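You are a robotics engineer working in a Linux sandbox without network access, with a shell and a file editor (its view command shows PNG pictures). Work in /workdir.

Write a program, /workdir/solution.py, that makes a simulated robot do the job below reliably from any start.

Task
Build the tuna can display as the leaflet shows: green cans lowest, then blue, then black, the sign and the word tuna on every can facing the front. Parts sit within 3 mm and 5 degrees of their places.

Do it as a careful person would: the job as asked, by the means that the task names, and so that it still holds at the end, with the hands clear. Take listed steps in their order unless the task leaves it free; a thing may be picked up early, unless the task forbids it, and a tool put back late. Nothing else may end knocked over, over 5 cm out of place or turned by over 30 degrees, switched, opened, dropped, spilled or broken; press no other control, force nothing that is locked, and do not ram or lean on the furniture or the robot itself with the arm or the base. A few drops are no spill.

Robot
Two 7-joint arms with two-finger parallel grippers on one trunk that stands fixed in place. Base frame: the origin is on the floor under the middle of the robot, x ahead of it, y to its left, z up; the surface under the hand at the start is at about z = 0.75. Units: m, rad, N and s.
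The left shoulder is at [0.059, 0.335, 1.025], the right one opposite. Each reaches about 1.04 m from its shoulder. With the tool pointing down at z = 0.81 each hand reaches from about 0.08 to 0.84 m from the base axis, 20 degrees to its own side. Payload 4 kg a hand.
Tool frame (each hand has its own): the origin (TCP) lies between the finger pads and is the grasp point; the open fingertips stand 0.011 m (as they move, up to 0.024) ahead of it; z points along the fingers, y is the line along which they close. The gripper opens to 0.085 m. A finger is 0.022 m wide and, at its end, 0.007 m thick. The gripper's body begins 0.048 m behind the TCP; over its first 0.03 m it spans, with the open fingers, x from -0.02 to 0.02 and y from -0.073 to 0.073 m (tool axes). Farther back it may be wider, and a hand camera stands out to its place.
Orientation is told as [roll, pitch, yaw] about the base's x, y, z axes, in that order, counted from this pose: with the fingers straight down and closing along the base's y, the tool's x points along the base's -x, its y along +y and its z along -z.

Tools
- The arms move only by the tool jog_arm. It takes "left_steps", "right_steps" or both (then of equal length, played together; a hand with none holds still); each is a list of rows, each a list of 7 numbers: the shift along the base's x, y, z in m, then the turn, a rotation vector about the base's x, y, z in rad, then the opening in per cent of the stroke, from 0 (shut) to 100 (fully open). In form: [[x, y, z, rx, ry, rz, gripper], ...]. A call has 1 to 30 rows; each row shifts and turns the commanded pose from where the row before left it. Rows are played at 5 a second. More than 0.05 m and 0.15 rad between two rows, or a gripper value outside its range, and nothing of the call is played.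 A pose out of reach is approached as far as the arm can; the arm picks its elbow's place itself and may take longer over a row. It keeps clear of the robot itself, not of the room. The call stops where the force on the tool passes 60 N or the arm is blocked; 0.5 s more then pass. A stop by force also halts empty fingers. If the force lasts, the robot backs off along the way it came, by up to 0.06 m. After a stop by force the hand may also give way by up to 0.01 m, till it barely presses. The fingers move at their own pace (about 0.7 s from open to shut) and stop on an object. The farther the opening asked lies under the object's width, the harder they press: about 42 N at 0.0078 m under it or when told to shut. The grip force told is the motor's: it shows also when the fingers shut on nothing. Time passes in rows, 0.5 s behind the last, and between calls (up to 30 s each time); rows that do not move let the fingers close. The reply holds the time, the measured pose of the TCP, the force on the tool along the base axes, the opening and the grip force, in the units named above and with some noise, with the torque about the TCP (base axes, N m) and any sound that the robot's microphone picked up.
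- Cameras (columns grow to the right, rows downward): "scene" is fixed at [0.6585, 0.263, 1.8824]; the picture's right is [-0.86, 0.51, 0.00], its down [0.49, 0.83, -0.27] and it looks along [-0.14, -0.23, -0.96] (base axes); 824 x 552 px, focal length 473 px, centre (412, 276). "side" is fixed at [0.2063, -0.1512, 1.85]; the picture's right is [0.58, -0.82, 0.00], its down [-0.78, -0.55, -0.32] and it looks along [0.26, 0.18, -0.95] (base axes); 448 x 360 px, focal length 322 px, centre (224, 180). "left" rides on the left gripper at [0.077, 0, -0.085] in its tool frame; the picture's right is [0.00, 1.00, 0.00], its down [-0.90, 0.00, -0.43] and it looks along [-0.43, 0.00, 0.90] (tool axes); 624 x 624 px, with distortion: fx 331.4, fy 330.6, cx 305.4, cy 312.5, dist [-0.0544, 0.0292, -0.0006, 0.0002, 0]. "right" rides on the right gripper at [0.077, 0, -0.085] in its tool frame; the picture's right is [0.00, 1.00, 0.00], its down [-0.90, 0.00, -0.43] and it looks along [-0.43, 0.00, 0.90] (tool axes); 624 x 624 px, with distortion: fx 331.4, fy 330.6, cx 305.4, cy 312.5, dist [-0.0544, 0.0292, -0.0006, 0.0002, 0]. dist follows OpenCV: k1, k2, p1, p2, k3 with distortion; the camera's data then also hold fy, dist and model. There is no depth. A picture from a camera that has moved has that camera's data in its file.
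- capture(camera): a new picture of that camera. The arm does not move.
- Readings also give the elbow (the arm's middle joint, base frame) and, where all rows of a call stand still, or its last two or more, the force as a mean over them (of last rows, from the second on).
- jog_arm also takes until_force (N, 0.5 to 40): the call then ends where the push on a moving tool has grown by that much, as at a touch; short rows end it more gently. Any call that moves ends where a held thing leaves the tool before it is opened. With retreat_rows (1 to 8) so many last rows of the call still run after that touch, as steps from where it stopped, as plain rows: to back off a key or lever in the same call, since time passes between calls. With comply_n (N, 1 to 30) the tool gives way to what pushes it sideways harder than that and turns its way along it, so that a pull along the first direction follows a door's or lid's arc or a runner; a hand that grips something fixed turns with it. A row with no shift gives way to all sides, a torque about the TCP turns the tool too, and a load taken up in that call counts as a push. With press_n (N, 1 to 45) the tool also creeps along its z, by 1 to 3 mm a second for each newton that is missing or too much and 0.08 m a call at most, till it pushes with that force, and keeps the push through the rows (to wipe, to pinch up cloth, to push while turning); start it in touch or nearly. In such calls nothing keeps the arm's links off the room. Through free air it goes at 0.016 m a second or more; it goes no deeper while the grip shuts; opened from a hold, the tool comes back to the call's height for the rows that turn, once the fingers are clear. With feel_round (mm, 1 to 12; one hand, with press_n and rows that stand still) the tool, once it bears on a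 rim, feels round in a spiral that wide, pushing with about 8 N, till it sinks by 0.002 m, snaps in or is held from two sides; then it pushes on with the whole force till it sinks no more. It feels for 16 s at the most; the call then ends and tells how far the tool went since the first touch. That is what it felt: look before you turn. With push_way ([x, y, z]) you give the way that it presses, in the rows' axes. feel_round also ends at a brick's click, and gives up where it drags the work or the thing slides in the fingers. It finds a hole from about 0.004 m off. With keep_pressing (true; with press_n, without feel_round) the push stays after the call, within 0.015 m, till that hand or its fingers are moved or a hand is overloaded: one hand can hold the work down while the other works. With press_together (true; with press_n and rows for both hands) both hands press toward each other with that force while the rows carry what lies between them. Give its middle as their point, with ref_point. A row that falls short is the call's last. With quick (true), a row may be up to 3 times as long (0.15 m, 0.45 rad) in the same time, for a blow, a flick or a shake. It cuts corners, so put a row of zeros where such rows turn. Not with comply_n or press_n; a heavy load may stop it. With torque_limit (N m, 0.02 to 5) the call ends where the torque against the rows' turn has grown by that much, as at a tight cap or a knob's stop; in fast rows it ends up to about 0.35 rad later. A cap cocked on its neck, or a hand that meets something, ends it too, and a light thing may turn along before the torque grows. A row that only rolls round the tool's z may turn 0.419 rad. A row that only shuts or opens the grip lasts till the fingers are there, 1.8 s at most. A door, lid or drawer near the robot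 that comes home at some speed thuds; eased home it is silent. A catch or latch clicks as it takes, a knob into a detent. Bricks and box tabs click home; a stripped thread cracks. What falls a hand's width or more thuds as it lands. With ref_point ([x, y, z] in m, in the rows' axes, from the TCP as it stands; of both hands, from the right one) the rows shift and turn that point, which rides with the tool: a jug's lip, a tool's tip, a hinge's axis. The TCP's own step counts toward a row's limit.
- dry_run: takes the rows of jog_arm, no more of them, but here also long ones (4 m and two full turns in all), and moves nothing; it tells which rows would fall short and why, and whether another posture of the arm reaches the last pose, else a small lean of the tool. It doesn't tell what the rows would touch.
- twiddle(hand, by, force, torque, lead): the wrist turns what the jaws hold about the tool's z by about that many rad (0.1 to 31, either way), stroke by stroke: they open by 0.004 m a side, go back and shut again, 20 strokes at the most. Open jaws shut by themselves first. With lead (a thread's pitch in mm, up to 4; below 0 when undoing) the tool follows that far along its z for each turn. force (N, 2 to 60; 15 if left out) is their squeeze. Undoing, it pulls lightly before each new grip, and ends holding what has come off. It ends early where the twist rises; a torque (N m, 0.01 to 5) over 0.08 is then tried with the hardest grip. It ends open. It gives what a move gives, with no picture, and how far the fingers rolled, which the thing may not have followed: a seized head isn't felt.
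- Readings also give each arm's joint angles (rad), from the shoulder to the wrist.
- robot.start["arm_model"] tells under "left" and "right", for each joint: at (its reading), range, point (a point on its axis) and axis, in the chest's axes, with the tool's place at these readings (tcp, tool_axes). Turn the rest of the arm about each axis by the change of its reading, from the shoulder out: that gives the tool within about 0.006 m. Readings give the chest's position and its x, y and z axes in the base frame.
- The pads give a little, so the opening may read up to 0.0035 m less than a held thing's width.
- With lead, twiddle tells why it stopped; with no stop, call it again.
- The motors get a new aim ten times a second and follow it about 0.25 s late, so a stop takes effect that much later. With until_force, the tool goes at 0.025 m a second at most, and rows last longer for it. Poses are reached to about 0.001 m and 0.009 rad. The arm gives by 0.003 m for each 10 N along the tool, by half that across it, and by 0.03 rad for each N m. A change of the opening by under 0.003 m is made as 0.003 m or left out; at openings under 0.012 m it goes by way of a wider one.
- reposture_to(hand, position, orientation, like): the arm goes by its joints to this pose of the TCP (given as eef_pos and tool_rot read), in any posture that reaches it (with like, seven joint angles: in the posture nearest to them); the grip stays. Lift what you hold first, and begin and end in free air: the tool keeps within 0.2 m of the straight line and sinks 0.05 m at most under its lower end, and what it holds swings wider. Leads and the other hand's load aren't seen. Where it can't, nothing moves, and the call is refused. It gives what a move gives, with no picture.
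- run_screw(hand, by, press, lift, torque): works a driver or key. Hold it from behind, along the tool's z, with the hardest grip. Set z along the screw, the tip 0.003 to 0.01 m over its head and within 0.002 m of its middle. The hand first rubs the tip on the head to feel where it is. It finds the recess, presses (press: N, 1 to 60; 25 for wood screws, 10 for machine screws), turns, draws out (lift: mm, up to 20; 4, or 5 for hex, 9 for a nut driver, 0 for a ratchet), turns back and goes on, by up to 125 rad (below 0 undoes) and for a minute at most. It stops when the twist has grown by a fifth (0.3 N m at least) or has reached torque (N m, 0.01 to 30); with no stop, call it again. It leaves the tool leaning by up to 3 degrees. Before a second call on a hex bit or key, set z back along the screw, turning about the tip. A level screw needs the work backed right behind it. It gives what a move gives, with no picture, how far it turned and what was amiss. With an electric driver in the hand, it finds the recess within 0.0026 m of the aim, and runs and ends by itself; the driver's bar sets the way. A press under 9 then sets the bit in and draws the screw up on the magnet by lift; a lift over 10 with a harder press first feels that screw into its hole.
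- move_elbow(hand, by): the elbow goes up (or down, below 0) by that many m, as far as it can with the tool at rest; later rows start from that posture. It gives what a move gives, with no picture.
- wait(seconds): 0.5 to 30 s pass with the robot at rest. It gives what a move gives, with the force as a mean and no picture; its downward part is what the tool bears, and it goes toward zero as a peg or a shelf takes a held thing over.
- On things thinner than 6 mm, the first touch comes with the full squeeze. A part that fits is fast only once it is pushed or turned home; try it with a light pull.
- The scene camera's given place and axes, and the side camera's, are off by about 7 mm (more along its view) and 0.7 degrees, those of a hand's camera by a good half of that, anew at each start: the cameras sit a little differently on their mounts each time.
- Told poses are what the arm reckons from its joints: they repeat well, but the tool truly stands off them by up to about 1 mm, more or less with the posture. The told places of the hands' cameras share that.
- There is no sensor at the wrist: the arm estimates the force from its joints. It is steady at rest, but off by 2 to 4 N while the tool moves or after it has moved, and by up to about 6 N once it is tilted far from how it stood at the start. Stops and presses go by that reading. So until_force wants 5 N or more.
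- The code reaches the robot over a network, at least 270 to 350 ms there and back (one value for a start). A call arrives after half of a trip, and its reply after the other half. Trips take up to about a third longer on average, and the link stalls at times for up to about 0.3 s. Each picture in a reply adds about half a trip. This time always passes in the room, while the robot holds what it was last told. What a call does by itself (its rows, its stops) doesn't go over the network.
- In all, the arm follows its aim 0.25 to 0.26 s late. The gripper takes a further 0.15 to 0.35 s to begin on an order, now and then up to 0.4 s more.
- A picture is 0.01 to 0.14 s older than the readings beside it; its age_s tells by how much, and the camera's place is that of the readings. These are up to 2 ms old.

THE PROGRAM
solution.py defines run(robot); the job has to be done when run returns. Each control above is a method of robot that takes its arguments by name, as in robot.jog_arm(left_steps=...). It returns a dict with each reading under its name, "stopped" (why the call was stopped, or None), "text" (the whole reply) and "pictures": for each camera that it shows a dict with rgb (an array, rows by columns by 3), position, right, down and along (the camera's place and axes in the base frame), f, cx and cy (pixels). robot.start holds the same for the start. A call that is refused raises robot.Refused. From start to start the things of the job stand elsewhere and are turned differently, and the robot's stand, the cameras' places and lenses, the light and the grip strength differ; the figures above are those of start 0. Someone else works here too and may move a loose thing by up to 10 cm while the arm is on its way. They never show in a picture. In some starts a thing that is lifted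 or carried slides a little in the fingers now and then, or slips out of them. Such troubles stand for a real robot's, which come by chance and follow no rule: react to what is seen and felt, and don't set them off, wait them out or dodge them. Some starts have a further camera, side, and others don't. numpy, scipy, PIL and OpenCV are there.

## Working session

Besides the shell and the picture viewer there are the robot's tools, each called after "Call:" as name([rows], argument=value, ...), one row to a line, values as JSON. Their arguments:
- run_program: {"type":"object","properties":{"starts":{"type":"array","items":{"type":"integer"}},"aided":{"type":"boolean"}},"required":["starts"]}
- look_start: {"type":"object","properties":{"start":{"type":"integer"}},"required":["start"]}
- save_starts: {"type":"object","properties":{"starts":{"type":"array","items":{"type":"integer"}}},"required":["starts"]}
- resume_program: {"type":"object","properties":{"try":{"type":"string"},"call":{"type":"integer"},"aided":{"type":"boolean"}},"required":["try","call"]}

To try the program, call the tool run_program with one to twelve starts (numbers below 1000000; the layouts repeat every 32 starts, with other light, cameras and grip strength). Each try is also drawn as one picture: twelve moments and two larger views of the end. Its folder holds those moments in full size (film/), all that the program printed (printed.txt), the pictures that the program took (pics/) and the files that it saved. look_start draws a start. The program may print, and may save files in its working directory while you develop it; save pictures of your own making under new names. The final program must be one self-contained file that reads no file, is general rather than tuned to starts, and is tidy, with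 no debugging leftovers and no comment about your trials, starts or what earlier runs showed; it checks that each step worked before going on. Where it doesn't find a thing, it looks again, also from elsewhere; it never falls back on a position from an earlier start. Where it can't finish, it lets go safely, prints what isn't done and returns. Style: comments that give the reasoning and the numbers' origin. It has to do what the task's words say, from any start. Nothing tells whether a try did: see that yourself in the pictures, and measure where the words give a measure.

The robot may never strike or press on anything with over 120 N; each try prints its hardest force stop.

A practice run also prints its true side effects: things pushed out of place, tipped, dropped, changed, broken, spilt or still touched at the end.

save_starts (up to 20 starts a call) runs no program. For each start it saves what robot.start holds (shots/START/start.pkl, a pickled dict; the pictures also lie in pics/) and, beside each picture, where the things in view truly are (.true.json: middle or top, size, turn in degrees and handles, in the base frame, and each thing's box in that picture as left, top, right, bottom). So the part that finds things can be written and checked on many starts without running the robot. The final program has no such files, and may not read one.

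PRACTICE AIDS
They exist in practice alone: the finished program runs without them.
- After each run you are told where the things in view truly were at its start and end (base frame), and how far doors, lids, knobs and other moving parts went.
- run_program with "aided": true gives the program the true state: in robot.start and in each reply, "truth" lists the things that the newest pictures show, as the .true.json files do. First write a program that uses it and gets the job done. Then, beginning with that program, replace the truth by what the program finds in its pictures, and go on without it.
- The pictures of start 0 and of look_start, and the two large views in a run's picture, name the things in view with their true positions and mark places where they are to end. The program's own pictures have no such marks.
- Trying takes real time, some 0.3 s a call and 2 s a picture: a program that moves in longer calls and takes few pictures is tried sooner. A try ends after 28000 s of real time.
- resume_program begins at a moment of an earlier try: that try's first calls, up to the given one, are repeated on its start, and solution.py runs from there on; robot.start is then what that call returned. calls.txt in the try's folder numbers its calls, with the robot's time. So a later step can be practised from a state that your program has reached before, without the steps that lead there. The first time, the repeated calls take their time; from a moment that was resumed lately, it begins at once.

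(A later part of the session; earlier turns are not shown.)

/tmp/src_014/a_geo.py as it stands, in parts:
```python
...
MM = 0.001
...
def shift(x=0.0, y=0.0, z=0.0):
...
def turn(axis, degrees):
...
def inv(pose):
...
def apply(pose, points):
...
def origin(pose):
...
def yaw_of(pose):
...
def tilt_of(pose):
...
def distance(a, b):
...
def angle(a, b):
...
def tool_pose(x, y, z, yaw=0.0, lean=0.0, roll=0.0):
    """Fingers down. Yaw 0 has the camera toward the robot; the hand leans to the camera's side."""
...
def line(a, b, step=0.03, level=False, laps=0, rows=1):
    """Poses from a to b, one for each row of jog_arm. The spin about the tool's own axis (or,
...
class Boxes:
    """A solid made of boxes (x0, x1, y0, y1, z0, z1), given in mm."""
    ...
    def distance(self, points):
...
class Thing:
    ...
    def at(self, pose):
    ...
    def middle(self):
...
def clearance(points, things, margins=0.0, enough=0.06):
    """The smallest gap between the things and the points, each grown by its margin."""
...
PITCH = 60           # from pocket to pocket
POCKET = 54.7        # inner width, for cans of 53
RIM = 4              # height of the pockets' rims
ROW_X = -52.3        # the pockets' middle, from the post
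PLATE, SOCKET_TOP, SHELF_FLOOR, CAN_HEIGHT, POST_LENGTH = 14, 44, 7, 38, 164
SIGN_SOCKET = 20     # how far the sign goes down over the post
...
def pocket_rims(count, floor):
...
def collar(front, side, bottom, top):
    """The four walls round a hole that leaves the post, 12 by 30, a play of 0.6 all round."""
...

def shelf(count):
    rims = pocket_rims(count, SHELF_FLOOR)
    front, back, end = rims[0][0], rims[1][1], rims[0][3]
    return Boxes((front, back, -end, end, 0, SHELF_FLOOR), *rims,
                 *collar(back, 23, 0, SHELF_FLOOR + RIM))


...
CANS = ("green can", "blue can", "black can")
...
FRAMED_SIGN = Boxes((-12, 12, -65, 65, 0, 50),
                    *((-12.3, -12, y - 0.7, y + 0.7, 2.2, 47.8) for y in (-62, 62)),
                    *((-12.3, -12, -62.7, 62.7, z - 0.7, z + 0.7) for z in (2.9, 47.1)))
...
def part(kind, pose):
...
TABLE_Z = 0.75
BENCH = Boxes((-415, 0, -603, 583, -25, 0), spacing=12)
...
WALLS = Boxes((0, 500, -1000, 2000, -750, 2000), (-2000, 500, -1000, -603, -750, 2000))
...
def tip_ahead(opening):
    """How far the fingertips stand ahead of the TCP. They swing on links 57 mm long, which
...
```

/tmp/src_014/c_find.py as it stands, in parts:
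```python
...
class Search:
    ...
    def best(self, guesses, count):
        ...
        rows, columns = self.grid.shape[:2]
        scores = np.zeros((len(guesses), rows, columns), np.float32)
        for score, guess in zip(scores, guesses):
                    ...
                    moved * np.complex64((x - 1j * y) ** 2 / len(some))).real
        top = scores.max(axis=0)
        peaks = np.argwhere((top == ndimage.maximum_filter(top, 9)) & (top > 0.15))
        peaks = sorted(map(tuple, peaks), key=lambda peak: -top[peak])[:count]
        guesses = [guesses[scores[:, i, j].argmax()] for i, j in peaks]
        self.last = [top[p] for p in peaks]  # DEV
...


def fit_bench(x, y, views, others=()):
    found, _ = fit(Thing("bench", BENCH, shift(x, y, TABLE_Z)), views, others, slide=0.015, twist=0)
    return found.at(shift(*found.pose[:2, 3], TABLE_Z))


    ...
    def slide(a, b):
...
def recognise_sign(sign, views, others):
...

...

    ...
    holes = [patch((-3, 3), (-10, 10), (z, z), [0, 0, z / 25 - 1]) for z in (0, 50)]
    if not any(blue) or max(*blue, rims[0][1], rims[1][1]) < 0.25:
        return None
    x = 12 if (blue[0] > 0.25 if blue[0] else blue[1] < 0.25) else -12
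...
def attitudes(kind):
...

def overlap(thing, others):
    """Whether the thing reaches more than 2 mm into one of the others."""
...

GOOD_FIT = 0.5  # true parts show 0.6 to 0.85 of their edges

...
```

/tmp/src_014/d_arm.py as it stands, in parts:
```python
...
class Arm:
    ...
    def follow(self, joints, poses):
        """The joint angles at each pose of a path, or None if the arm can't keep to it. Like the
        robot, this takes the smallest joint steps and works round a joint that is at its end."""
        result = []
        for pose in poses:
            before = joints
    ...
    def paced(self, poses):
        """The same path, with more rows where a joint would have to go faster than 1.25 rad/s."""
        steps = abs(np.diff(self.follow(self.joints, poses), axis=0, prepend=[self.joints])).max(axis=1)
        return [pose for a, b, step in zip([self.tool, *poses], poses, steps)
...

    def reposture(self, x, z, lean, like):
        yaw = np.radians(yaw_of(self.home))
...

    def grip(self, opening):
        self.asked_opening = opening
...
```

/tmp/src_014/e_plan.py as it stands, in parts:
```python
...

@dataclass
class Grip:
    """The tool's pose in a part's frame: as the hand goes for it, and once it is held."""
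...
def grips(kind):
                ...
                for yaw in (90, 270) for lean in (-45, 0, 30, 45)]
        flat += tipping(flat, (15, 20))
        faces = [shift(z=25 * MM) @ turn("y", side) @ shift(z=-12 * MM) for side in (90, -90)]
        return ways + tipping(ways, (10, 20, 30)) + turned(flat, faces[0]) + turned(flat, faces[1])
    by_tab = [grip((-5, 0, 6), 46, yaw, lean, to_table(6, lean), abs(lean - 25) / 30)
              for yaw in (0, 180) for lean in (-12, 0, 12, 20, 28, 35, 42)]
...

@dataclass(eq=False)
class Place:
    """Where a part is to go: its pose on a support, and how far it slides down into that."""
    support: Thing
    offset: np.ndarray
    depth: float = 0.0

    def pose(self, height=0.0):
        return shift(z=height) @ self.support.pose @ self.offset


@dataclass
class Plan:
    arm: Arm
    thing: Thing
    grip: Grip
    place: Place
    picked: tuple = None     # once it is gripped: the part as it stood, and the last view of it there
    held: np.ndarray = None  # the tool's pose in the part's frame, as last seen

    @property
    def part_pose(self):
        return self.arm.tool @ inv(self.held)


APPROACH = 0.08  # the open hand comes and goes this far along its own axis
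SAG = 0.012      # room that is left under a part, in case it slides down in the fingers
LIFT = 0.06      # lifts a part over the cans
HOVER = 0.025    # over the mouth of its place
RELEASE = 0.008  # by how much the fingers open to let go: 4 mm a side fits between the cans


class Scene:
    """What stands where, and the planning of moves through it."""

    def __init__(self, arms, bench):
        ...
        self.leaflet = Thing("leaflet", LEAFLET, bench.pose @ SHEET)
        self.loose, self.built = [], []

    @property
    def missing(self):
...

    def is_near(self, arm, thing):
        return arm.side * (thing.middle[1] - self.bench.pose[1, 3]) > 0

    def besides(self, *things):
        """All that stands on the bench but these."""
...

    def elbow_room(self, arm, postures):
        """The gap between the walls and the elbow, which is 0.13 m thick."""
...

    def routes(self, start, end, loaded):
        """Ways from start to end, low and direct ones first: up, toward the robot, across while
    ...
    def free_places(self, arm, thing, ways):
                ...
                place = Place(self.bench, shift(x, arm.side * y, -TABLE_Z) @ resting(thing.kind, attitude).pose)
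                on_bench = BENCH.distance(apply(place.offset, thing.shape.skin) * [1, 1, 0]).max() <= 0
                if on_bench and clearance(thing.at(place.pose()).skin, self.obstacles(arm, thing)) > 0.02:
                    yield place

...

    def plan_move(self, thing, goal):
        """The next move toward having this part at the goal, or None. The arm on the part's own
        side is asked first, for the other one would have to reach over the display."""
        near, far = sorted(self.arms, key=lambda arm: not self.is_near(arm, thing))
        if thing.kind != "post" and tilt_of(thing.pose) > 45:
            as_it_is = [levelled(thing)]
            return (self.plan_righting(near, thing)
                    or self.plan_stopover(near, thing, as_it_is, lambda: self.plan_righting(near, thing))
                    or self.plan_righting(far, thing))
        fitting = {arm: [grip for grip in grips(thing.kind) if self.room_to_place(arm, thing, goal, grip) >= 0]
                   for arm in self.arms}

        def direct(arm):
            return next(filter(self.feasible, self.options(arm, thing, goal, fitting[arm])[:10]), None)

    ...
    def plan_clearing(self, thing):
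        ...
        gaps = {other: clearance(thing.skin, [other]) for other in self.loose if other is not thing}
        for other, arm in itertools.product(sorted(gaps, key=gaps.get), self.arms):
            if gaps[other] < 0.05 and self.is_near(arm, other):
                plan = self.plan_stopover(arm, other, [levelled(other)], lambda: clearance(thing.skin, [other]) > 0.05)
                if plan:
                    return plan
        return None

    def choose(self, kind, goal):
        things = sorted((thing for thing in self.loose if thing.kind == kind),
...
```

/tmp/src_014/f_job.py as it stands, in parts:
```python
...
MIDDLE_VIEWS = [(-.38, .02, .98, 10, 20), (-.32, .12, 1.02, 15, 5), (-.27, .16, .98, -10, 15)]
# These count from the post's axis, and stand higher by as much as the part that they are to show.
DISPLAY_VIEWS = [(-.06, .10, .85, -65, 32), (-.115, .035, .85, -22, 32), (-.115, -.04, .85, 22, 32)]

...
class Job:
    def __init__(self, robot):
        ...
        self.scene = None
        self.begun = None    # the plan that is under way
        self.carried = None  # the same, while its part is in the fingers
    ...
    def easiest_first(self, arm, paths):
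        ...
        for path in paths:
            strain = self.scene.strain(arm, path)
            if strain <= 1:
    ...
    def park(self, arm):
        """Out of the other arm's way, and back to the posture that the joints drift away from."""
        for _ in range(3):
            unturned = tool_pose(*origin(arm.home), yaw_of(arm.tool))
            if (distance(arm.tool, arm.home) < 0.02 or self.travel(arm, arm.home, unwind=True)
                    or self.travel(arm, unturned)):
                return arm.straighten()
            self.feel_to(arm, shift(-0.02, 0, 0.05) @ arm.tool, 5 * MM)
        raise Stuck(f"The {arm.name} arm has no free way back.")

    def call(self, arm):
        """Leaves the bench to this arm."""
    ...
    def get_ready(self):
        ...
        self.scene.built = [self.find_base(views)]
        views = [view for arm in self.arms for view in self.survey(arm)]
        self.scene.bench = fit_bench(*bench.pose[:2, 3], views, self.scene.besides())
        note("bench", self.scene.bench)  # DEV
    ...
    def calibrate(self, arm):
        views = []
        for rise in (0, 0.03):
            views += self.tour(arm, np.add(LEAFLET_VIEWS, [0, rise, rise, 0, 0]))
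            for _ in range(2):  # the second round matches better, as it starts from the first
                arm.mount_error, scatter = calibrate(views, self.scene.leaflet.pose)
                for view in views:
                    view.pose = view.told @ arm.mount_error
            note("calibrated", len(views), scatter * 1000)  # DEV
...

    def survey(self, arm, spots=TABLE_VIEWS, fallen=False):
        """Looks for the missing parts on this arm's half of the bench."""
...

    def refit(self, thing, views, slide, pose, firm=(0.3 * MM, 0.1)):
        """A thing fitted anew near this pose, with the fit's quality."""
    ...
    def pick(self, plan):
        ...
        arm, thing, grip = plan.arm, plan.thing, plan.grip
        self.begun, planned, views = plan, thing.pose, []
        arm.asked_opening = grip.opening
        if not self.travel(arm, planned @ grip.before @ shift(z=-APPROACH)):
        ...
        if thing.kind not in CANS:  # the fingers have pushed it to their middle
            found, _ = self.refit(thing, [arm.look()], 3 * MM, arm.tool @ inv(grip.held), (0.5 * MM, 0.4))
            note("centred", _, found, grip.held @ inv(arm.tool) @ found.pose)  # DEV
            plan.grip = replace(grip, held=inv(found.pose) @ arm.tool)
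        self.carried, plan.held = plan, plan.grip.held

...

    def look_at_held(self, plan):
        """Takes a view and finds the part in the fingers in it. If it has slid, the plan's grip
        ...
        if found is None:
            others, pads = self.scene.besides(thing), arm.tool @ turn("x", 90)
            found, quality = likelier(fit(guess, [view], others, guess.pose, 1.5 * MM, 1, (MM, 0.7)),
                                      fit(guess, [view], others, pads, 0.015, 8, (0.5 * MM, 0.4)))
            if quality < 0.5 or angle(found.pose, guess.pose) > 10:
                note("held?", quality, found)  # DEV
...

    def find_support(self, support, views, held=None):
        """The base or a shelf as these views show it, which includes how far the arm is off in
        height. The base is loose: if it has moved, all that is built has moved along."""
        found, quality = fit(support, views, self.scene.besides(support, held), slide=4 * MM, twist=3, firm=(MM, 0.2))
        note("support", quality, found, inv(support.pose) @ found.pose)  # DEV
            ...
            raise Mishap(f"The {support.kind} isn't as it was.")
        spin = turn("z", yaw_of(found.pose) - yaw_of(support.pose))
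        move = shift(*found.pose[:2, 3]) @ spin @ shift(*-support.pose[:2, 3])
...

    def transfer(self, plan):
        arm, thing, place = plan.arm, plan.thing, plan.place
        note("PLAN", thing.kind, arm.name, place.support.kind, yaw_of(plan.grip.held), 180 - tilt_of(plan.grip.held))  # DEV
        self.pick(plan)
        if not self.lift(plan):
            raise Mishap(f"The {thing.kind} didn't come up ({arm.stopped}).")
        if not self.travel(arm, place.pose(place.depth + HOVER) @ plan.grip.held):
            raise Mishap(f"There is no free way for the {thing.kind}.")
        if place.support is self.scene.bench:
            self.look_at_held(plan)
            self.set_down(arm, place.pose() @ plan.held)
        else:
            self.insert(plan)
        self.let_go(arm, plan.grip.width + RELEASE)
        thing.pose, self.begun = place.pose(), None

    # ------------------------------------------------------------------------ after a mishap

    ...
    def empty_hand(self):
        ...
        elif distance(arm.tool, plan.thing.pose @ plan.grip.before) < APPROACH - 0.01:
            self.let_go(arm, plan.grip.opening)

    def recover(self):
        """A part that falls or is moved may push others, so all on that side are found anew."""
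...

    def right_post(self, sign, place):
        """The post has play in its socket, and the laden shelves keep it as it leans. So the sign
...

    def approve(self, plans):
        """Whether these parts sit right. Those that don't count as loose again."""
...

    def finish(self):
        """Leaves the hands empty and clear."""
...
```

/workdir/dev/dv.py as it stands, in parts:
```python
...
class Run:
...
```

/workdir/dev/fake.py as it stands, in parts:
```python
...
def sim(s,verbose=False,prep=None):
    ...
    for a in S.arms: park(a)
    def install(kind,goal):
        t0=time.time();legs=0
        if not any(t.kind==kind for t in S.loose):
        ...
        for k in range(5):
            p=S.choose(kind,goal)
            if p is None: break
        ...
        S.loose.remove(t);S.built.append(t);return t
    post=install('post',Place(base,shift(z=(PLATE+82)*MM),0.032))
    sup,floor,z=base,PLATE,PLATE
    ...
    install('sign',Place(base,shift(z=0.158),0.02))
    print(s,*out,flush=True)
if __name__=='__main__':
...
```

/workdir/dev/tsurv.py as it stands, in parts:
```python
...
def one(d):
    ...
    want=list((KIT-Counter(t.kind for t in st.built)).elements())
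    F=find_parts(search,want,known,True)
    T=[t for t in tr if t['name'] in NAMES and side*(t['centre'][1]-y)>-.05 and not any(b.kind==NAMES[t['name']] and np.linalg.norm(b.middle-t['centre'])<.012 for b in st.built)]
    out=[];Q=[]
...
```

```bash
cd /workdir && python3 - <<'E'
import sys; sys.path.insert(0,'dev')
from ed import edit
edit('src/e_plan.py',
("        flat += tipping(flat, (15, 20))\n",""),
("""    by_tab = [grip((-5, 0, 6), 46,""","""    # The more the fingers lean over the tray, the farther back on the tab they have to be.
    by_tab = [grip((abs(lean) / 6 - 7, 0, 6), 46,"""),
(("@dataclass(eq=False)\nclass Place","@dataclass\nclass Plan"),'''@dataclass(eq=False)
class Place:
    """Where a part is to go: its pose on a support, and how far it slides down into that."""
    support: Thing
    offset: np.ndarray
    depth: float = 0.0
    seated: Thing = None  # stands for the part once it is built in

    def pose(self, height=0.0):
        return shift(z=height) @ self.support.pose @ self.offset


def leaflet_steps(base):
    """The steps that follow the base in the leaflet, each as the places that it fills."""

    def place(kind, support, spot, depth):
        offset = shift(*np.multiply(spot, MM))
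        return Place(support, offset, depth * MM, part(kind, support.pose @ offset))

    def on_post(kind, depth):
        return place(kind, steps[0][0].seated, (0, 0, POST_LENGTH / 2 - depth), depth)

    steps = [[place("post", base, (0, 0, PLATE + POST_LENGTH / 2), SOCKET_TOP - PLATE)]]
    tier, floor, free = base, PLATE, POST_LENGTH
    for kind, count, shelf_kind in zip(CANS, (4, 3, 2), ("long shelf", "short shelf", None)):
        row = sorted((np.arange(count) - (count - 1) / 2) * PITCH, key=abs)
        steps.append([place(kind, tier, (ROW_X, y, floor), RIM) for y in row])
        free -= CAN_HEIGHT
        if shelf_kind:
            steps.append([on_post(shelf_kind, free)])
            tier, floor, free = steps[-1][0].seated, SHELF_FLOOR, free - SHELF_FLOOR
    return steps + [[on_post("sign", SIGN_SOCKET)]]


'''),
("""        self.loose, self.built = [], []
""","""        self.loose, self.built = [], []
        self.most_strain = MOST_STRAIN
"""),
("RELEASE = 0.008  # by how much the fingers open to let go: 4 mm a side fits between the cans\n",
 "RELEASE = 0.008  # by how much the fingers open to let go: 4 mm a side fits between the cans\nMOST_STRAIN = 2.4\n"),
(("    def besides(self","    def besides(self"),'''    def move_display(self, base):
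        """The base is loose: where it has slid to, all that is built has gone along."""
        old = self.built[0].pose
        move = shift(*base.pose[:2, 3]) @ turn("z", yaw_of(base.pose) - yaw_of(old)) @ shift(*-old[:2, 3])
        for thing in self.built:
            thing.pose = move @ thing.pose

'''),
(("    def elbow_room(","    def routes("),'''    def strain(self, arm, postures):
        """Above 1 where a move leaves little room for the model's errors: where the elbow, which
        is 0.13 m thick, gets within 0.06 m of a wall, or a joint turns by over 0.3 rad in a row."""
        elbows = np.array([arm.chain(posture)[1][3] for posture in postures])
        gaps = np.maximum(WALLS.distance(apply(inv(self.bench.pose), elbows)) - 0.065, MM)
        return max(min(0.06, 1.3 * gaps[0]) / gaps.min(), abs(np.diff(postures, axis=0)).max() / 0.3)

    def follow(self, arm, joints, poses):
        """The joint angles at the end of a path, or None if the arm can't take it."""
        postures = None if joints is None else arm.follow(joints, poses)
        return None if postures is None or self.strain(arm, postures) > self.most_strain else postures[-1]

'''),
(("    def plan_move(",'        fitting = {arm'),'''    def plan_move(self, thing, goal):
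        """The next move toward having this part at the goal, or None. The arm on the part's own
        side is asked first, for the other one would have to reach over the display."""
        near, far = sorted(self.arms, key=lambda arm: not self.is_near(arm, thing))
        as_it_is = [levelled(thing)]
        if thing.kind != "post" and tilt_of(thing.pose) > 45:
            return (self.plan_righting(near, thing)
                    or self.plan_stopover(near, thing, as_it_is, lambda: self.plan_righting(near, thing))
                    or self.plan_righting(far, thing)
                    or self.plan_stopover(far, thing, as_it_is, lambda: self.plan_righting(far, thing)))
        if is_askew(thing):  # its tilt isn't known well enough to build it in from there
            return (self.plan_stopover(near, thing, as_it_is, lambda: True)
                    or self.plan_stopover(far, thing, as_it_is, lambda: True))
'''),
(("    def choose(",None),'''    def plan_drag(self, thing):
        """Where no finger fits beside a part, the shut fingertips draw it into the open by its top."""
        arm = next(arm for arm in self.arms if self.is_near(arm, thing))
        obstacles = self.obstacles(arm, thing)

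        def gain(way):
            gaps = [clearance(thing.skin + share * origin(way), obstacles) for share in np.linspace(0, 1, 9)]
            free = self.on_bench(thing.at(way @ thing.pose)) and min(gaps) > min(gaps[0], 4 * MM) - MM
            return gaps[-1] - gaps[0] - 0.1 * way[0, 3] if free else 0

        way = max((shift(*apply(turn("z", yaw), [length, 0, 0]))
                   for length in (0.04, 0.08) for yaw in range(0, 360, 15)), key=gain)
        top = thing.middle[2] + resting(thing.kind, levelled(thing)).middle[2] - TABLE_Z
        for lean, yaw in itertools.product((10, 25, 40), sorted(range(-150, 181, 30), key=abs)):
            tool = tool_pose(*thing.middle[:2], top, yaw, lean) @ shift(-11 * MM, 0, -tip_ahead(0))
            grip = Grip(inv(thing.pose) @ tool, inv(thing.pose) @ tool, 0, 0, 0)
            plan = Plan(arm, thing, grip, Place(self.bench, inv(self.bench.pose) @ way @ thing.pose))
            if gain(way) > 0.01 and self.options(arm, thing, plan.place, [grip]) and self.feasible(plan):
                return plan
        return None

    def choose(self, goal):
        """The next move toward filling a place, or None. It is planned with less strain than is
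        allowed when it is made, for the arm never goes quite like its model."""
        things = sorted((thing for thing in self.loose if thing.kind == goal.seated.kind),
                        key=lambda thing: distance(thing.pose, goal.pose()))
        planners = (lambda thing: self.plan_move(thing, goal), self.plan_clearing, self.plan_drag)
        plan = None
        for planner, self.most_strain, thing in itertools.product(planners, (1.5, 2.1), things):
            plan = plan or planner(thing)
        self.most_strain = MOST_STRAIN
        return plan


'''),
("""                on_bench = BENCH.distance(apply(place.offset, thing.shape.skin) * [1, 1, 0]).max() <= 0
                if on_bench and clearance(thing.at(place.pose()).skin, self.obstacles(arm, thing)) > 0.02:
""","""                there = thing.at(place.pose())
                if self.on_bench(there) and clearance(there.skin, self.obstacles(arm, thing)) > 0.02:
"""),
("    def besides(self",'''    def on_bench(self, thing):
        return BENCH.distance(apply(inv(self.bench.pose), thing.skin) * [1, 1, 0]).max() <= 0

    def besides(self'''),
)
edit('src/d_arm.py',
('''        """The joint angles at each pose of a path, or None if the arm can't keep to it. Like the
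        robot, this takes the smallest joint steps and works round a joint that is at its end."""
        result = []
''','''        """The joint angles along a path, from these on, or None if the arm can't keep to it. Like
        the robot, this takes the smallest joint steps and works round a joint that is at its end."""
        result = [joints]
'''),
("self.follow(self.joints, poses), axis=0, prepend=[self.joints])","self.follow(self.joints, poses), axis=0)"),
(("    def reposture(","    def grip("),'''    def reposture(self, position, lean, like):
        orientation = np.radians([0, -lean, yaw_of(self.home)]).tolist()
        try:
            self.read(self.robot.reposture_to(hand=self.name, position=list(position),
                                              orientation=orientation, like=list(like)))
        except self.robot.Refused:
            print("   REFUSED reposture", lean, self.joints)  # DEV
            return False
        return True

    def straighten(self):
        """From high above the bench: to the home pose with the elbow up and the wrist unwound."""
        home = origin(self.home)
        if distance(self.tool, self.home) < 0.02 and abs(self.joints - self.POSTURE).max() < 0.4:
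            return
        if self.reposture(home, 0, self.POSTURE):
            return
        # A wrist that is bent backward can only be rolled over while it is nearly straight.
        self.move(tool_pose(home[0], self.tool[1, 3], home[2], yaw_of(self.tool)))
        for like in (self.joints, self.POSTURE):
            self.reposture([0.58, self.tool[1, 3], 1.25], 70, like)
        if not self.reposture(home, 0, self.POSTURE):
            self.reposture(home, 0, self.joints)

'''))
edit('src/c_find.py',
("def overlap(",'''def is_askew(thing):
    """Whether a part leans on something. The post and its sign lean by up to 4 degrees anyway."""
    return angle(thing.pose, levelled(thing)) > 6


def overlap('''))
edit('src/f_job.py',
("self.scene.strain(arm, path)","self.scene.strain(arm, arm.follow(arm.joints, path))"),
(("        for _ in range(3):\n            unturned","        raise Stuck(f\"The {arm.name} arm has no free"),'''        for _ in range(3):
            # Farther in, the elbow keeps off the wall even if the wrist is bent backward.
            unturned = (shift(y=-inward * arm.side) @ tool_pose(*origin(arm.home), yaw_of(arm.tool))
                        for inward in (0, 0.1, 0.2))
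            if (distance(arm.tool, arm.home) < 0.02 or self.travel(arm, arm.home, unwind=True)
                    or any(self.travel(arm, pose) for pose in unturned)):
                return arm.straighten()
            self.feel_to(arm, shift(-0.02, 0, 0.05) @ arm.tool, 5 * MM)
'''))
E
cd dev; sed -i 's/(S.elbow_room(a,\[a.joints\]))//' t1.py; cat > t1.py <<'E'
from replay import *
R=Run('014_start36');S=scene_at(R,123,0)
a=S.arms[1]
for inward in(0,.1,.2):
    P=shift(y=inward)@tool_pose(*origin(a.home),yaw_of(a.tool))
    for path,q in itertools.islice(S.free_routes(a,a.joints,a.tool,P,0.038),1):
        print(inward,len(path),q,S.strain(a,a.follow(a.joints,path)),a.chain(q)[1][3])
        Q=a.follow(q,line(P,tool_pose(.58,P[1,3],1.25,-20,70)));print(Q[-1],a.chain(Q[-1])[1][3],S.strain(a,Q))
E
python3 t1.py; grep -h REFUSED ../runs/01[234]*/notes.txt | head; cat /tmp/bash_jobs.1000/3ebbd68c872b/rc
```

```text
0 27 [-1.18  0.59 -1.89  1.75 -2.58 -1.6  -0.73] 2.119176731956673 [ 0.13 -0.55  1.38]
[-1.56  0.14 -2.03  1.92 -1.66 -0.82 -1.64] [ 0.05 -0.38  1.44] 1.3
0.1 11 [-0.74  0.71 -1.92  1.71 -2.48 -1.69 -1.17] 1.0823933877329737 [ 0.25 -0.52  1.35]
[-0.51  0.29 -1.46  1.8  -1.58 -1.31 -1.74] [ 0.15 -0.39  1.43] 1.0823933877329737
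0.2 10 [-0.37  0.69 -1.76  1.59 -2.46 -1.67 -1.34] 0.5447751121603569 [ 0.3  -0.44  1.35]
[ 0.05  0.44 -1.22  1.61 -1.51 -1.59 -1.77] [ 0.23 -0.33  1.41] 0.42799412032108664
   REFUSED reposture 0 [ 1.084 -0.093  1.009  1.796 -3.061 -1.393 -0.007]
   REFUSED reposture 0 [-1.466  0.084 -1.532  1.747 -3.054 -1.389 -0.089]
   REFUSED reposture 0 [-1.424  0.122 -1.539  1.744 -3.012 -1.4   -0.185]
   REFUSED reposture 0 [-1.168  0.623 -1.918  1.752 -2.557 -1.618 -0.716]
   REFUSED reposture 0 [-1.408  0.12  -1.518  1.742 -3.018 -1.4   -0.108]
0
```

```bash
cd /workdir && sed -i 's/for inward in (0, 0.1, 0.2))/for inward in (0.15, 0))/' src/f_job.py && cd dev && OMP_NUM_THREADS=1 python3 t.py
```

```text
long shelf True 58 [0.6  0.62 0.82 0.83] [0.61 0.66 0.8  0.81] [0.62 0.67 0.8  0.82]
long shelf False 160 [0.45 0.45 0.68 0.74] [0.12 0.13 0.36 0.49] [0.28 0.31 0.5  0.62]
short shelf True 30 [0.68 0.68 0.81 0.82] [0.58 0.67 0.77 0.78] [0.69 0.69 0.79 0.79]
short shelf False 315 [0.45 0.47 0.66 0.71] [0.12 0.14 0.74 0.8 ] [0.31 0.34 0.62 0.67]
True 35 [0.22 0.3  0.78 0.84 0.86 0.87 0.88]
False 75 [-0.17 -0.16 -0.14 -0.02  0.74  0.81  0.81]
False 2_start4 69 0 0.51 [0.   0.44] [0.81]
False 2_start6 371 0 0.49 [ 0.   -0.06] [0.81]
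False 2_start3 69 0 0.56 [ 0.   -0.08] [0.81]
False 4_start36 92 0 0.53 [0.   0.43] [0.81]
False 2_start2 69 0 0.53 [ 0.   -0.07] [0.81]
False 4_start9 799 0 0.58 [0.   0.66] [0.81]
False 4_start9 835 0 0.49 [0.   0.66] [0.81]
False 2_start8 69 0 0.53 [ 0.   -0.07] [0.8]
False 2_start7 69 0 0.56 [ 0.   -0.09] [0.79]
False 4_start9 476 0 0.54 [ 0.   -0.09] [0.79]
False 4_start11 806 0 0.48 [ 0.   -0.05] [0.79]
False 4_start10 453 0 0.6 [ 0.  -0.1] [0.79]
False 4_start9 684 0 0.53 [ 0.   -0.03] [0.78]
False 4_start9 587 0 0.53 [ 0.  -0.1] [0.78]
True 4_start37 1241 0 0.87 [0.  0.5] [0.65 0.22]
True 2_start1 457 0 0.83 [ 0.   -0.06] [0.91 0.3 ]
True 2_start1 69 0 0.83 [ 0.   -0.05] [0.9  0.31]
True 4_start9 835 1 0.8 [0.   0.84] [0.44]
True 4_start9 799 1 0.88 [0.   0.83] [0.46]
[0.49, 0.5, 0.54, 0.56, 0.57, 0.58, 0.63, 0.64, 0.66, 0.67, 0.74, 0.76]
```

```bash
cd /workdir && python3 - <<'E'
import sys; sys.path.insert(0,'dev')
from ed import edit
edit('src/a_geo.py',
('''def shelf(count):
    rims = pocket_rims(count, SHELF_FLOOR)
    front, back, end = rims[0][0], rims[1][1], rims[0][3]
    return Boxes((front, back, -end, end, 0, SHELF_FLOOR), *rims,
                 *collar(back, 23, 0, SHELF_FLOOR + RIM))
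''','''TAB = collar(ROW_X + POCKET / 2 + 2, 23, 0, SHELF_FLOOR + RIM)  # at the back of a shelf


def shelf(count):
    rims = pocket_rims(count, SHELF_FLOOR)
    front, back, end = rims[0][0], rims[1][1], rims[0][3]
    return Boxes((front, back, -end, end, 0, SHELF_FLOOR), *rims, *TAB)
'''))
edit('src/c_find.py',
(("        scores = np.zeros((len(guesses)","            eyes ="),'''        top, winner = np.zeros((rows, columns), np.float32), np.zeros((rows, columns), int)
        for number, guess in enumerate(guesses):
            score = np.zeros_like(top)
'''),
("        top = scores.max(axis=0)\n","            winner[score > top] = number\n            top = np.maximum(top, score)\n"),
("guesses[scores[:, i, j].argmax()] for i, j in peaks]","guesses[winner[peak]] for peak in peaks]"),
("""    if not any(blue) or max(*blue, rims[0][1], rims[1][1]) < 0.25:
""","""    if not any(blue) or max(*blue, rims[0][1], rims[1][1]) < 0.25 or any(0 != rim[1] < 0.12 for rim in rims):
"""),
(("GOOD_FIT = 0.5",None),'''PERCHES = (9, 16, 38, 52, 61, 97, 106, 142)  # mm: the tops of loose parts and of the display's tiers


def guesses_for(kind, disorder):
    """Lists of the ways in which a part may lie over the origin. Disorder 0: as it is laid out;
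    1: also tipped over; 2: also on top of something, or leaning on it."""

    def turned(things, span):
        upright = all(thing.kind in CANS and tilt_of(thing.pose) < 1 for thing in things)
        return [thing.at(turn("z", yaw) @ thing.pose) for thing in things
                for yaw in range(0, 1 if upright else span, 10 if kind in CANS else 4)]

    for attitude in attitudes(kind)[:None if disorder else 1]:
        thing, span = resting(kind, attitude), 180 if kind in ("post", "sign", *CANS) else 360
        yield turned([thing], span)
        if disorder > 1 and thing.middle[2] < TABLE_Z + 0.04:
            yield turned([thing.at(shift(z=z * MM) @ thing.pose) for z in PERCHES], span)
            yield turned([resting(kind, turn(axis, side * tilt) @ attitude) for axis in "yx"[:1 if kind in CANS else 2]
                          for side in (-1, 1) for tilt in (7, 15, 23, 32, 41)], span)


def fit_found(guess, views, known, disorder):
    """Fits a guess. Shelves half fit each other, also end for end: their tabs tell them apart."""
    thing, quality = fit(guess, views, known, slide=4 * MM, twist=3)
    for _ in range(2 if disorder > 1 and quality > 0.3 else 0):
        loose, better = fit(thing, views, known, slide=3 * MM, twist=2, firm=(2 * MM, 5))
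        if better > quality + 0.04:
            thing, quality = loose, better - 0.02
    if "shelf" in thing.kind and quality > 0.4:
        quality = min(quality, fit(replace(thing, shape=Boxes(*TAB)), views, known, slide=3 * MM, twist=0)[1])
    return thing, quality


def find_parts(search, wanted, known, disorder=0, least=0.47):
    """Those of the wanted kinds that are in sight besides the known things. True parts show 0.5
    to 0.9 of their edges; the clearest fits claim their spots first."""
    fits, wanted = [], list(wanted)
    for kind, count in Counter(CANS[0] if kind in CANS else kind for kind in wanted).items():
        for guesses in guesses_for(kind, disorder):
            guesses = [guess for guess in search.best(guesses, count + len(known) + 7) if not overlap(guess, known, 4)]
            fits += [fit_found(guess, search.views, known, disorder) for guess in guesses[:count + 7]]
    likely = [thing for thing, quality in sorted(fits, key=lambda pair: -pair[1]) if quality > least]
    find_parts.fits = fits  # DEV
    found = []
    for thing in likely:
        if not overlap(thing, found, 3):
            nearby = [other for other in likely if other.kind in CANS and not overlap(other, [thing], 3)]
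            thing = recognise(thing, search.views, known + nearby)
            if thing and thing.kind in wanted:
                wanted.remove(thing.kind)
                found.append(thing)
    return found


'''),
(("def overlap(","PERCHES"),'''def overlap(thing, others, depth):
    """Whether the thing reaches more than depth mm into one of the others."""
    skin = thing.shape.skin
    return clearance(apply(thing.pose, skin - depth * MM * np.sign(skin - thing.shape.ball[0])), others) < 0


'''))
edit('src/f_job.py',
("# These count from the post's axis, and stand higher by as much as the part that they are to show.\nDISPLAY_VIEWS","# These count from a spot that is to be seen, and stand higher by as much as it is above the table.\nCLOSE_VIEWS"),
("        self.begun = None    # the plan","        self.last = None     # the newest plan\n        self.begun = None    # the plan"),
("        views = [view for arm in self.arms for view in self.survey(arm)]\n","""        views = []
        for arm in self.arms:
            search = self.search(arm, self.tour(arm, TABLE_VIEWS))
            self.scene.loose += find_parts(search, self.scene.missing, self.scene.besides())
            note("survey", *[t for t in self.scene.loose if self.scene.is_near(arm, t)])  # DEV
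            views += search.views
"""),
(("    def survey(self","    def refit("),'''    def search(self, arm, views):
        """A search of this arm's half of the bench and of the middle."""
        x, y, _ = origin(self.scene.bench.pose)
        return Search(views, (x - 0.44, x + 0.02), sorted([y - 0.15 * arm.side, y + 0.62 * arm.side]),
                      2 * MM, [self.scene.leaflet])

    def find_missing(self, first, views=()):
        """Looks for parts that aren't accounted for: first with this arm, then from elsewhere.
        What doesn't show clearly as lying on the table is looked for in all other ways too."""
        scene, other = self.scene, self.arms[first is self.arms[0]]
        seen = {first: list(views), other: []}
        for spots, arm in itertools.product((TABLE_VIEWS, MIDDLE_VIEWS, MORE_TABLE_VIEWS), (first, other)):
            if not scene.missing:
                return
            if spots is not TABLE_VIEWS or arm is other: print("   MISSING", scene.missing)  # DEV
            self.park(arm)
            seen[arm] += self.tour(arm, spots)
            search = self.search(arm, seen[arm][-7:])
            for disorder, least in ((0, 0.62), (1, 0.62), (2, 0.47)):
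                scene.loose += find_parts(search, scene.missing, scene.besides(), disorder, least)
            note("survey", *[t for t in scene.loose if scene.is_near(arm, t)])  # DEV

'''),
("""            found, _ = self.refit(thing, [arm.look()], 3 * MM, arm.tool @ inv(grip.held), (0.5 * MM, 0.4))
            note("centred", _, found, grip.held @ inv(arm.tool) @ found.pose)  # DEV
            plan.grip = replace(grip, held=inv(found.pose) @ arm.tool)
""","""            found, quality = self.fit_held(thing, arm.tool @ inv(grip.held), arm.look())
            note("centred", quality, found, grip.held @ inv(arm.tool) @ found.pose)  # DEV
            if quality > 0.6:
                plan.grip = replace(grip, held=inv(found.pose) @ arm.tool)
"""),
("    def look_at_held(self",'''    def fit_held(self, thing, pose, view):
        """A part in the fingers, near this pose or slid along the pads, with the fit's quality."""
        guess, others, pads = thing.at(pose), self.scene.besides(thing), view.tool @ turn("x", 90)
        slid = (fit(guess, [view], others, pads, 5 * MM * n, 3 * n, (0.5 * MM, 0.4)) for n in (1, 2, 3))
        return functools.reduce(likelier, slid, fit(guess, [view], others, pose, 1.5 * MM, 1, (MM, 0.7)))

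    def look_at_held(self'''),
(("            others, pads = self.scene.besides(thing), arm.tool","            if quality < 0.5 or angle"),"            found, quality = self.fit_held(thing, guess.pose, view)\n"),
(('        height. The base is loose: if it has moved','        found, quality = fit(support'),'        height."""\n'),
(("        spin = turn(\"z\", yaw_of(found.pose) - yaw_of(support.pose))","        return found\n"),"        self.scene.slide(support, found.pose)\n"),
("def find_support(self, support, views, held=None):","def find_support(self, support, views, held=None, slide=4 * MM):"),
("slide=4 * MM, twist=3, firm=(MM, 0.2))","slide=slide, twist=3, firm=(MM, 0.2))"),
("        self.begun, planned, views = plan, thing.pose, []\n","        self.begun = self.last = plan\n        planned, views = thing.pose, []\n        grip.cost += 0.5  # a second try takes another grip, if one is nearly as good\n"),
("""        self.pick(plan)
        if not self.lift(plan):
            raise Mishap(f"The {thing.kind} didn't come up ({arm.stopped}).")
        if not self.travel(arm, place.pose(place.depth + HOVER) @ plan.grip.held):
            raise Mishap(f"There is no free way for the {thing.kind}.")
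        if place.support is self.scene.bench:
""","""        self.pick(plan)
        if not plan.grip.width:
            self.carried = None
            arm.move(shift(*origin(place.pose() - thing.pose)[:2]) @ arm.tool, 4 * MM, press_n=10, push_way=[0, 0, -1])
            note("dragged", arm.force, arm.stopped)  # DEV
            raise Mishap(f"The {thing.kind} was drawn out of a tight spot and has to be found anew.")
        if not self.lift(plan):
            raise Mishap(f"The {thing.kind} didn't come up ({arm.stopped}).")
        if not self.travel(arm, place.pose(place.depth + HOVER) @ plan.grip.held):
            raise Mishap(f"There is no free way for the {thing.kind}.")
        if place.support is self.scene.bench:
"""),
(("    def recover(self","    def right_post("),'''    def recover(self, thing):
        """A part that falls or is moved may push others, so all on that side are found anew."""
        scene, base = self.scene, self.scene.built[0]
        arm = self.begun.arm if self.begun else next(arm for arm in self.arms if scene.is_near(arm, thing))
        over_display = np.hypot(*origin(arm.tool - base.pose)[:2]) < 0.18
        if self.begun:
            self.empty_hand()
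        self.begun = None
        self.park(arm)
        views = self.tour(arm, CLOSE_VIEWS, shift(*base.pose[:2, 3], 0.83) if over_display else shift(*thing.middle))
        if over_display:
            self.find_support(base, views, slide=0.02)
        scene.loose = [other for other in scene.loose if other is not thing and not scene.is_near(arm, other)]
        self.find_missing(arm, views)

    # ------------------------------------------------------------------------ the steps

    def review(self, places):
        """Looks at the display from three sides. Gives the part in each place as it sits on the
        base, or None where it isn't to be seen."""
        base = self.scene.built[0]
        views = self.tour(self.last.arm, CLOSE_VIEWS, shift(*base.pose[:2, 3], places[0].seated.middle[2]))
        as_seen = self.find_support(base, views).pose @ inv(base.pose)
        results = []
        for place in places:
            thing, seat = place.seated, as_seen @ place.pose()
            if thing.kind == "sign":
                framed = Thing("sign", FRAMED_SIGN, seat)
                found, quality = fit(framed, views, self.scene.besides(thing), firm=(MM, 1))
            else:
                found, quality = self.refit(thing, views, 6 * MM, seat, (MM, 1))
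            note("review", quality, found, inv(seat) @ found.pose, len(views))  # DEV
            results.append(found.at(inv(as_seen) @ found.pose) if quality > 0.35 else None)
        return results

'''),
(("    def approve(self","    def finish("),'''    def approve(self, places):
        """Whether the parts in these places sit right. One that doesn't counts as loose again."""
        for place, found in zip(places, self.review(places)):
            seat, thing = place.pose(), place.seated
            # All the way down, a can is held to 1 mm by its pocket; the post's lean is put right last.
            if not found or abs(found.pose - seat)[2, 3] > 3 * MM or distance(found.pose, seat) > 8 * MM or (
                    abs(yaw_of(inv(seat) @ found.pose)) > 3.5 or tilt_of(found.pose) > 4.5):
                print("   BAD?", thing.kind)  # DEV
                self.scene.built.remove(thing)
                self.scene.loose.append(thing.at(found.pose if found else seat))
                return False
            if thing.kind == "sign" and distance(found.pose, seat) > self.sign_limit:
                self.sign_limit = min(self.sign_limit + 0.4 * MM, 3 * MM)
                thing.pose = found.pose
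                self.right_post(thing, place)
                return False
        return True

    def advance(self, goal):
        """Makes one move toward filling a place."""
        plan = self.scene.choose(goal)
        if plan is None:
            raise Mishap(f"There is no {goal.seated.kind} that a hand can bring.")
        self.transfer(plan)
        if plan.place is goal:
            goal.seated.pose = goal.pose()
            self.scene.loose.remove(plan.thing)
            self.scene.built.append(goal.seated)

    def build(self):
        """Takes the leaflet's steps in their order, and checks each before the next one."""
        self.get_ready()
        steps = leaflet_steps(self.scene.built[0])
        number, upset, tries = 0, False, Counter()
        while number < len(steps):
            tries[len(self.scene.built)] += 1
            if tries[len(self.scene.built)] > 16:
                raise Stuck(f"The {steps[number][0].seated.kind} won't go to its place.")
            try:
                if upset:
                    upset = False
                    self.recover()
            except Mishap as mishap:
                print(mishap)

'''))
E
```

```text
(no output)
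```

```bash
cd /workdir && python3 - <<'E'
import sys; sys.path.insert(0,'dev')
from ed import edit
edit('src/e_plan.py',
(("    def move_display(","    def on_bench("),'''    def slide(self, thing, pose):
        """Notes that a built part has slid to this pose. The base is loose, and takes all along."""
        move = shift(*pose[:2, 3]) @ turn("z", yaw_of(pose) - yaw_of(thing.pose)) @ shift(*-thing.pose[:2, 3])
        for other in self.built if thing.kind == "base" else [thing]:
            other.pose = move @ other.pose

'''),
('''    def is_near(self, arm, thing):
        return arm.side * (thing.middle[1] - self.bench.pose[1, 3]) > 0
''','''    def arms_for(self, thing):
        """The arm on a thing's own side, and the other one."""
        return self.arms[::1 if thing.middle[1] > self.bench.pose[1, 3] else -1]
'''),
("sorted(self.arms, key=lambda arm: not self.is_near(arm, thing))","self.arms_for(thing)"),
("""        for other, arm in itertools.product(sorted(gaps, key=gaps.get), self.arms):
            if gaps[other] < 0.05 and self.is_near(arm, other):
                plan = self.plan_stopover(arm, other, [levelled(other)], lambda: clearance(thing.skin, [other]) > 0.05)
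                if plan:
                    return plan
        return None
""","""        for other in sorted(gaps, key=gaps.get):
            plan = gaps[other] < 0.05 and self.plan_stopover(
                self.arms_for(other)[0], other, [levelled(other)], lambda: clearance(thing.skin, [other]) > 0.05)
            if plan:
                return plan
        return None
"""),
("""        arm = next(arm for arm in self.arms if self.is_near(arm, thing))
""","""        arm, _ = self.arms_for(thing)
"""))
s=open('src/f_job.py').read()
s=s.replace("self.scene.is_near(arm, t)","self.scene.arms_for(t)[0] is arm").replace("scene.is_near(arm, t)","scene.arms_for(t)[0] is arm")
open('src/f_job.py','w').write(s)
edit('src/f_job.py',
(("    def transfer(self","    # ------------------------------------------------------------------------ after a mishap"),'''    def carry(self, plan):
        arm, thing, place = plan.arm, plan.thing, plan.place
        if not self.lift(plan):
            raise Mishap(f"The {thing.kind} didn't come up ({arm.stopped}).")
        if not self.travel(arm, place.pose(place.depth + HOVER) @ plan.grip.held):
            raise Mishap(f"There is no free way for the {thing.kind}.")
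        if place.seated:
            self.insert(plan)
        else:
            self.look_at_held(plan)
            self.set_down(arm, place.pose() @ plan.held)

    def transfer(self, plan):
        arm, thing, place = plan.arm, plan.thing, plan.place
        note("PLAN", thing.kind, arm.name, place.support.kind, yaw_of(plan.grip.held), 180 - tilt_of(plan.grip.held), plan.grip.width * 1000)  # DEV
        self.pick(plan)
        if plan.grip.width:
            self.carry(plan)
        else:
            way = shift(*origin(place.pose() - thing.pose)[:2])
            arm.move(way @ arm.tool, 4 * MM, press_n=10, push_way=[0, 0, -1])
            note("dragged", arm.force, arm.stopped, way)  # DEV
        self.let_go(arm, plan.grip.width + RELEASE)
        thing.pose, self.begun = place.pose(), None

'''),
(("    def recover(self","    # ------------------------------------------------------------------------ the steps"),'''    def suspect(self, kind):
        """What wants a close look after a mishap: the part, or the base if the hand was over it."""
        base = self.scene.built[0]
        if not self.begun:
            return next((thing for thing in self.scene.loose if thing.kind == kind), base)
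        return base if np.hypot(*origin(self.begun.arm.tool - base.pose)[:2]) < 0.18 else self.begun.thing

    def recover(self, suspect):
        """A part that falls or is moved may push others, so all on that side are found anew."""
        scene, plan = self.scene, self.begun
        arm = plan.arm if plan else scene.arms_for(suspect)[0]
        if plan:
            self.empty_hand()
        self.park(arm)
        views = self.tour(arm, CLOSE_VIEWS, shift(*suspect.pose[:2, 3], TABLE_Z + 0.06))
        scene.loose = [thing for thing in scene.loose if scene.arms_for(thing)[0] is not arm
                       and not (plan and thing is plan.thing)]
        if suspect.kind == "base":
            found, quality = self.refit(suspect, views, 0.015, suspect.pose, (MM, 0.2))
            note("base again", quality, found)  # DEV
            scene.slide(suspect, (found if quality > 0.4 else self.find_base(views)).pose)
        self.find_missing(arm, views)

'''),
("""            self.let_go(arm, plan.grip.opening)
""","""            self.let_go(arm, plan.grip.opening)
        self.begun = None
"""),
(("    def advance(self","    def finish("),'''    def advance(self, goal):
        """Makes one move toward filling a place. Where there is none, a fresh look may show one."""
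        plan = self.scene.choose(goal)
        self.dead_ends = 0 if plan else self.dead_ends + 1
        if not plan:
            raise (Mishap if self.dead_ends < 3 else Stuck)(f"There is no {goal.seated.kind} that a hand can bring.")
        self.transfer(plan)
        if plan.place is goal:
            goal.seated.pose = goal.pose()
            self.scene.loose.remove(plan.thing)
            self.scene.built.append(goal.seated)

    def build(self):
        """Takes the leaflet's steps in their order, and checks each before the next one."""
        self.get_ready()
        built = self.scene.built
        steps = leaflet_steps(built[0])
        steps = dev_steps(self, steps)  # DEV
        number, suspect, tries = 0, None, Counter()
        while number < len(steps):
            kind = steps[number][0].seated.kind
            empty = [place for place in steps[number] if place.seated not in built]
            tries[len(built)] += 1
            if tries[len(built)] > 16:
                raise Stuck(f"The {kind} won't go to its place.")
            try:
                if suspect:
                    self.recover(suspect)
                    suspect = None
                for arm in self.arms:
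                    self.park(arm)
                if empty:
                    self.advance(empty[0])
                elif self.approve(steps[number]):
                    number += 1
            except Mishap as mishap:
                print(mishap)
                suspect = suspect or self.suspect(kind)
                if suspect is built[0] and self.carried and number and empty == steps[number]:
                    number -= 1  # the part may have fallen onto the step before

'''),
("        self.last = None     # the newest plan\n","        self.dead_ends = 0\n        self.last = None     # the newest plan\n"),
)
E
cat >> dev/hook.py <<'E'

MODE=None
def dev_steps(job,steps):
    if not MODE: return steps
    rng=np.random.default_rng(int(abs(job.scene.built[0].pose[0,3])*1e7)%1000003)
    if MODE=='sign': steps=[steps[0],steps[-1]];drops=Counter({'sign':2,'post':1})
    if MODE=='cans': steps=steps[:4];drops=Counter({'green can':2,'long shelf':2,'blue can':3})
    _travel=Job.travel;done=set()
    def travel(self,arm,pose,unwind=False):
        p=self.carried
        if p and p.place.seated and drops[p.thing.kind]>0 and distance(pose,p.place.pose(p.place.depth+HOVER)@p.grip.held)<1e-6 and distance(arm.tool,pose)>.12:
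            drops[p.thing.kind]-=1
            path=next(self.scene.free_routes(arm,arm.joints,arm.tool,pose,arm.opening,p.thing,p.thing.at(inv(p.held))))[0];path=arm.paced(path)
            k=int(len(path)*(rng.uniform(0.55,1) if MODE=='cans' else rng.choice([0,0,rng.uniform()])));rows=arm.rows(path[:k+3]);rows[k:]=[r[:6]+[100*(arm.opening+.006)/.085] for r in rows[k:]]
            for i in range(0,len(rows),30): arm.read(self.robot.jog_arm(**{arm.name+'_steps':rows[i:i+30]}))
            arm.rest(1);print('   TESTDROP',REC.n,p.thing.kind,k,len(path));raise Mishap('dropped')
        return _travel(self,arm,pose,unwind)
    Job.travel=travel
    return steps
E
cat dev/build.py; cd dev; python3 - <<'E'
import sys
from ed import edit
edit('dev/fake.py',("def install(kind,goal):\n","def install(goal):\n        kind=goal.seated.kind\n"),("S.choose(kind,goal)","S.choose(goal)"),(("    post=install(","    print(s,*out"),"    for step in leaflet_steps(base):\n        for goal in step: install(goal)\n"))
edit('dev/tsurv.py',("    F=find_parts(search,want,known,True)\n","    F=find_parts(search,want,known,1)\n"))
E
(OMP_NUM_THREADS=1 python3 fake.py 0 1 2 3 4 5 6 7 > f1.out 2>&1 &) ; OMP_NUM_THREADS=1 timeout 560 python3 fake.py 8 9 10 11 12 13 14 15 > f2.out 2>&1; cat f1.out f2.out
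```

```text
import sys,re,glob
def cat(dev):
    return ''.join(''.join(l for l in open(f) if '# DEV' not in l or (dev and not l.startswith('from '))) for f in sorted(glob.glob('/workdir/src/*.py')))
if __name__=='__main__':
    extra=sys.argv[1:]
    open('/workdir/solution.py','w').write(cat(False) if extra==['final'] else cat(True)+''.join(open(f).read() for f in ['/workdir/dev/hook.py']+extra))
0 pos:1(3) gre:1(4) gre:1(2) gre:1(4) gre:1(4) lon:1(1) blu:1(4) blu:1(3) blu:1(3) sho:1(1) bla:1(4) bla:1(3) sig:1(2)
1 pos:1(6) gre:1(5) gre:1(2) gre:1(5) gre:1(2) lon:1(4) blu:1(3) blu:1(3) blu:1(3) sho:1(1) bla:1(4) bla:1(2) sig:1(2)
2 pos:1(6) gre:1(5) gre:1(2) gre:1(4) gre:1(3) lon:1(1) blu:1(3) blu:1(3) blu:1(3) sho:1(1) bla:1(4) bla:1(2) sig:1(2)
3 pos:1(3) gre:1(3) gre:1(2) gre:1(3) gre:1(4) lon:1(1) blu:1(3) blu:1(2) blu:1(5) sho:1(1) bla:1(3) bla:1(2) sig:1(2)
Traceback (most recent call last):
  File "/workdir/dev/fake.py", line 51, in <module>
    for s in sys.argv[1:]: sim(int(s),len(sys.argv)<=3)
                           ~~~^^^^^^^^^^^^^^^^^^^^^^^^^
  File "/workdir/dev/fake.py", line 48, in sim
    for goal in step: install(goal)
                      ~~~~~~~^^^^^^
  File "/workdir/dev/fake.py", line 36, in install
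    p2,j=next(S.free_routes(a,j,lifted,over,g.width,t,t.at(inv(g.held))));j2=S.follow(a,j,line(over,put))
         ~~~~^^^^^^^^^^^^^^^^^^^^^^^^^^^^^^^^^^^^^^^^^^^^^^^^^^^^^^^^^^^^
  File "/workdir/src/e_plan.py", line 196, in free_routes
    if arm.may_spin(joints, [start, *path]) and all(gap(pose) > needed for pose in path[::4]):
       ~~~~~~~~~~~~^^^^^^^^^^^^^^^^^^^^^^^^
  File "/workdir/src/d_arm.py", line 75, in may_spin
    return abs(joints[6] + sense * spin) < self.high[6] + 2 and all(map(self.reaches, poses[1:]))
               ~~~~~~^^^
TypeError: 'NoneType' object is not subscriptable
8 pos:1(3) gre:1(4) gre:1(2) gre:1(4) gre:1(4) lon:1(1) blu:1(4) blu:1(3) blu:1(4) sho:1(1) bla:1(4) bla:1(3) sig:1(2)
9 pos:1(6) gre:1(3) gre:1(1) gre:1(3) gre:1(3) lon:2(3) blu:1(3) blu:1(3) blu:1(5) sho:1(1) bla:1(3) bla:1(2) sig:1(1)
10 pos:2(8) gre:1(3) gre:1(2) gre:1(3) gre:1(4) lon:2(3) blu:1(4) blu:1(3) blu:1(3) sho:1(1) bla:1(4) bla:1(2) sig:1(2)
11 pos:1(5) gre:1(5) gre:1(2) gre:1(4) gre:1(3) lon:1(1) blu:1(3) blu:1(3) blu:1(4) sho:1(1) bla:1(4) bla:1(2) sig:1(2)
12 pos:1(3) gre:1(5) gre:1(1) gre:1(4) gre:1(2) lon:2(3) blu:1(3) blu:1(2) blu:1(2) sho:1(1) bla:1(3) bla:1(2) sig:2(4)
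13 pos:1(4) gre:1(3) gre:1(2) gre:1(3) gre:1(3) lon:1(1) blu:1(3) blu:1(3) blu:1(3) sho:1(1) bla:1(4) bla:1(2) sig:1(2)
14 pos:1(5) gre:1(5) gre:1(2) gre:1(3) gre:1(3) lon:1(1) blu:1(3) blu:1(3) blu:1(4) sho:1(1) bla:1(4) bla:1(2) sig:1(2)
15 pos:1(5) gre:1(3) gre:1(1) gre:1(3) gre:1(3) lon:2(8) blu:1(3) blu:1(3) blu:1(2) sho:1(1) bla:1(3) bla:1(1) sig:1(1)
```

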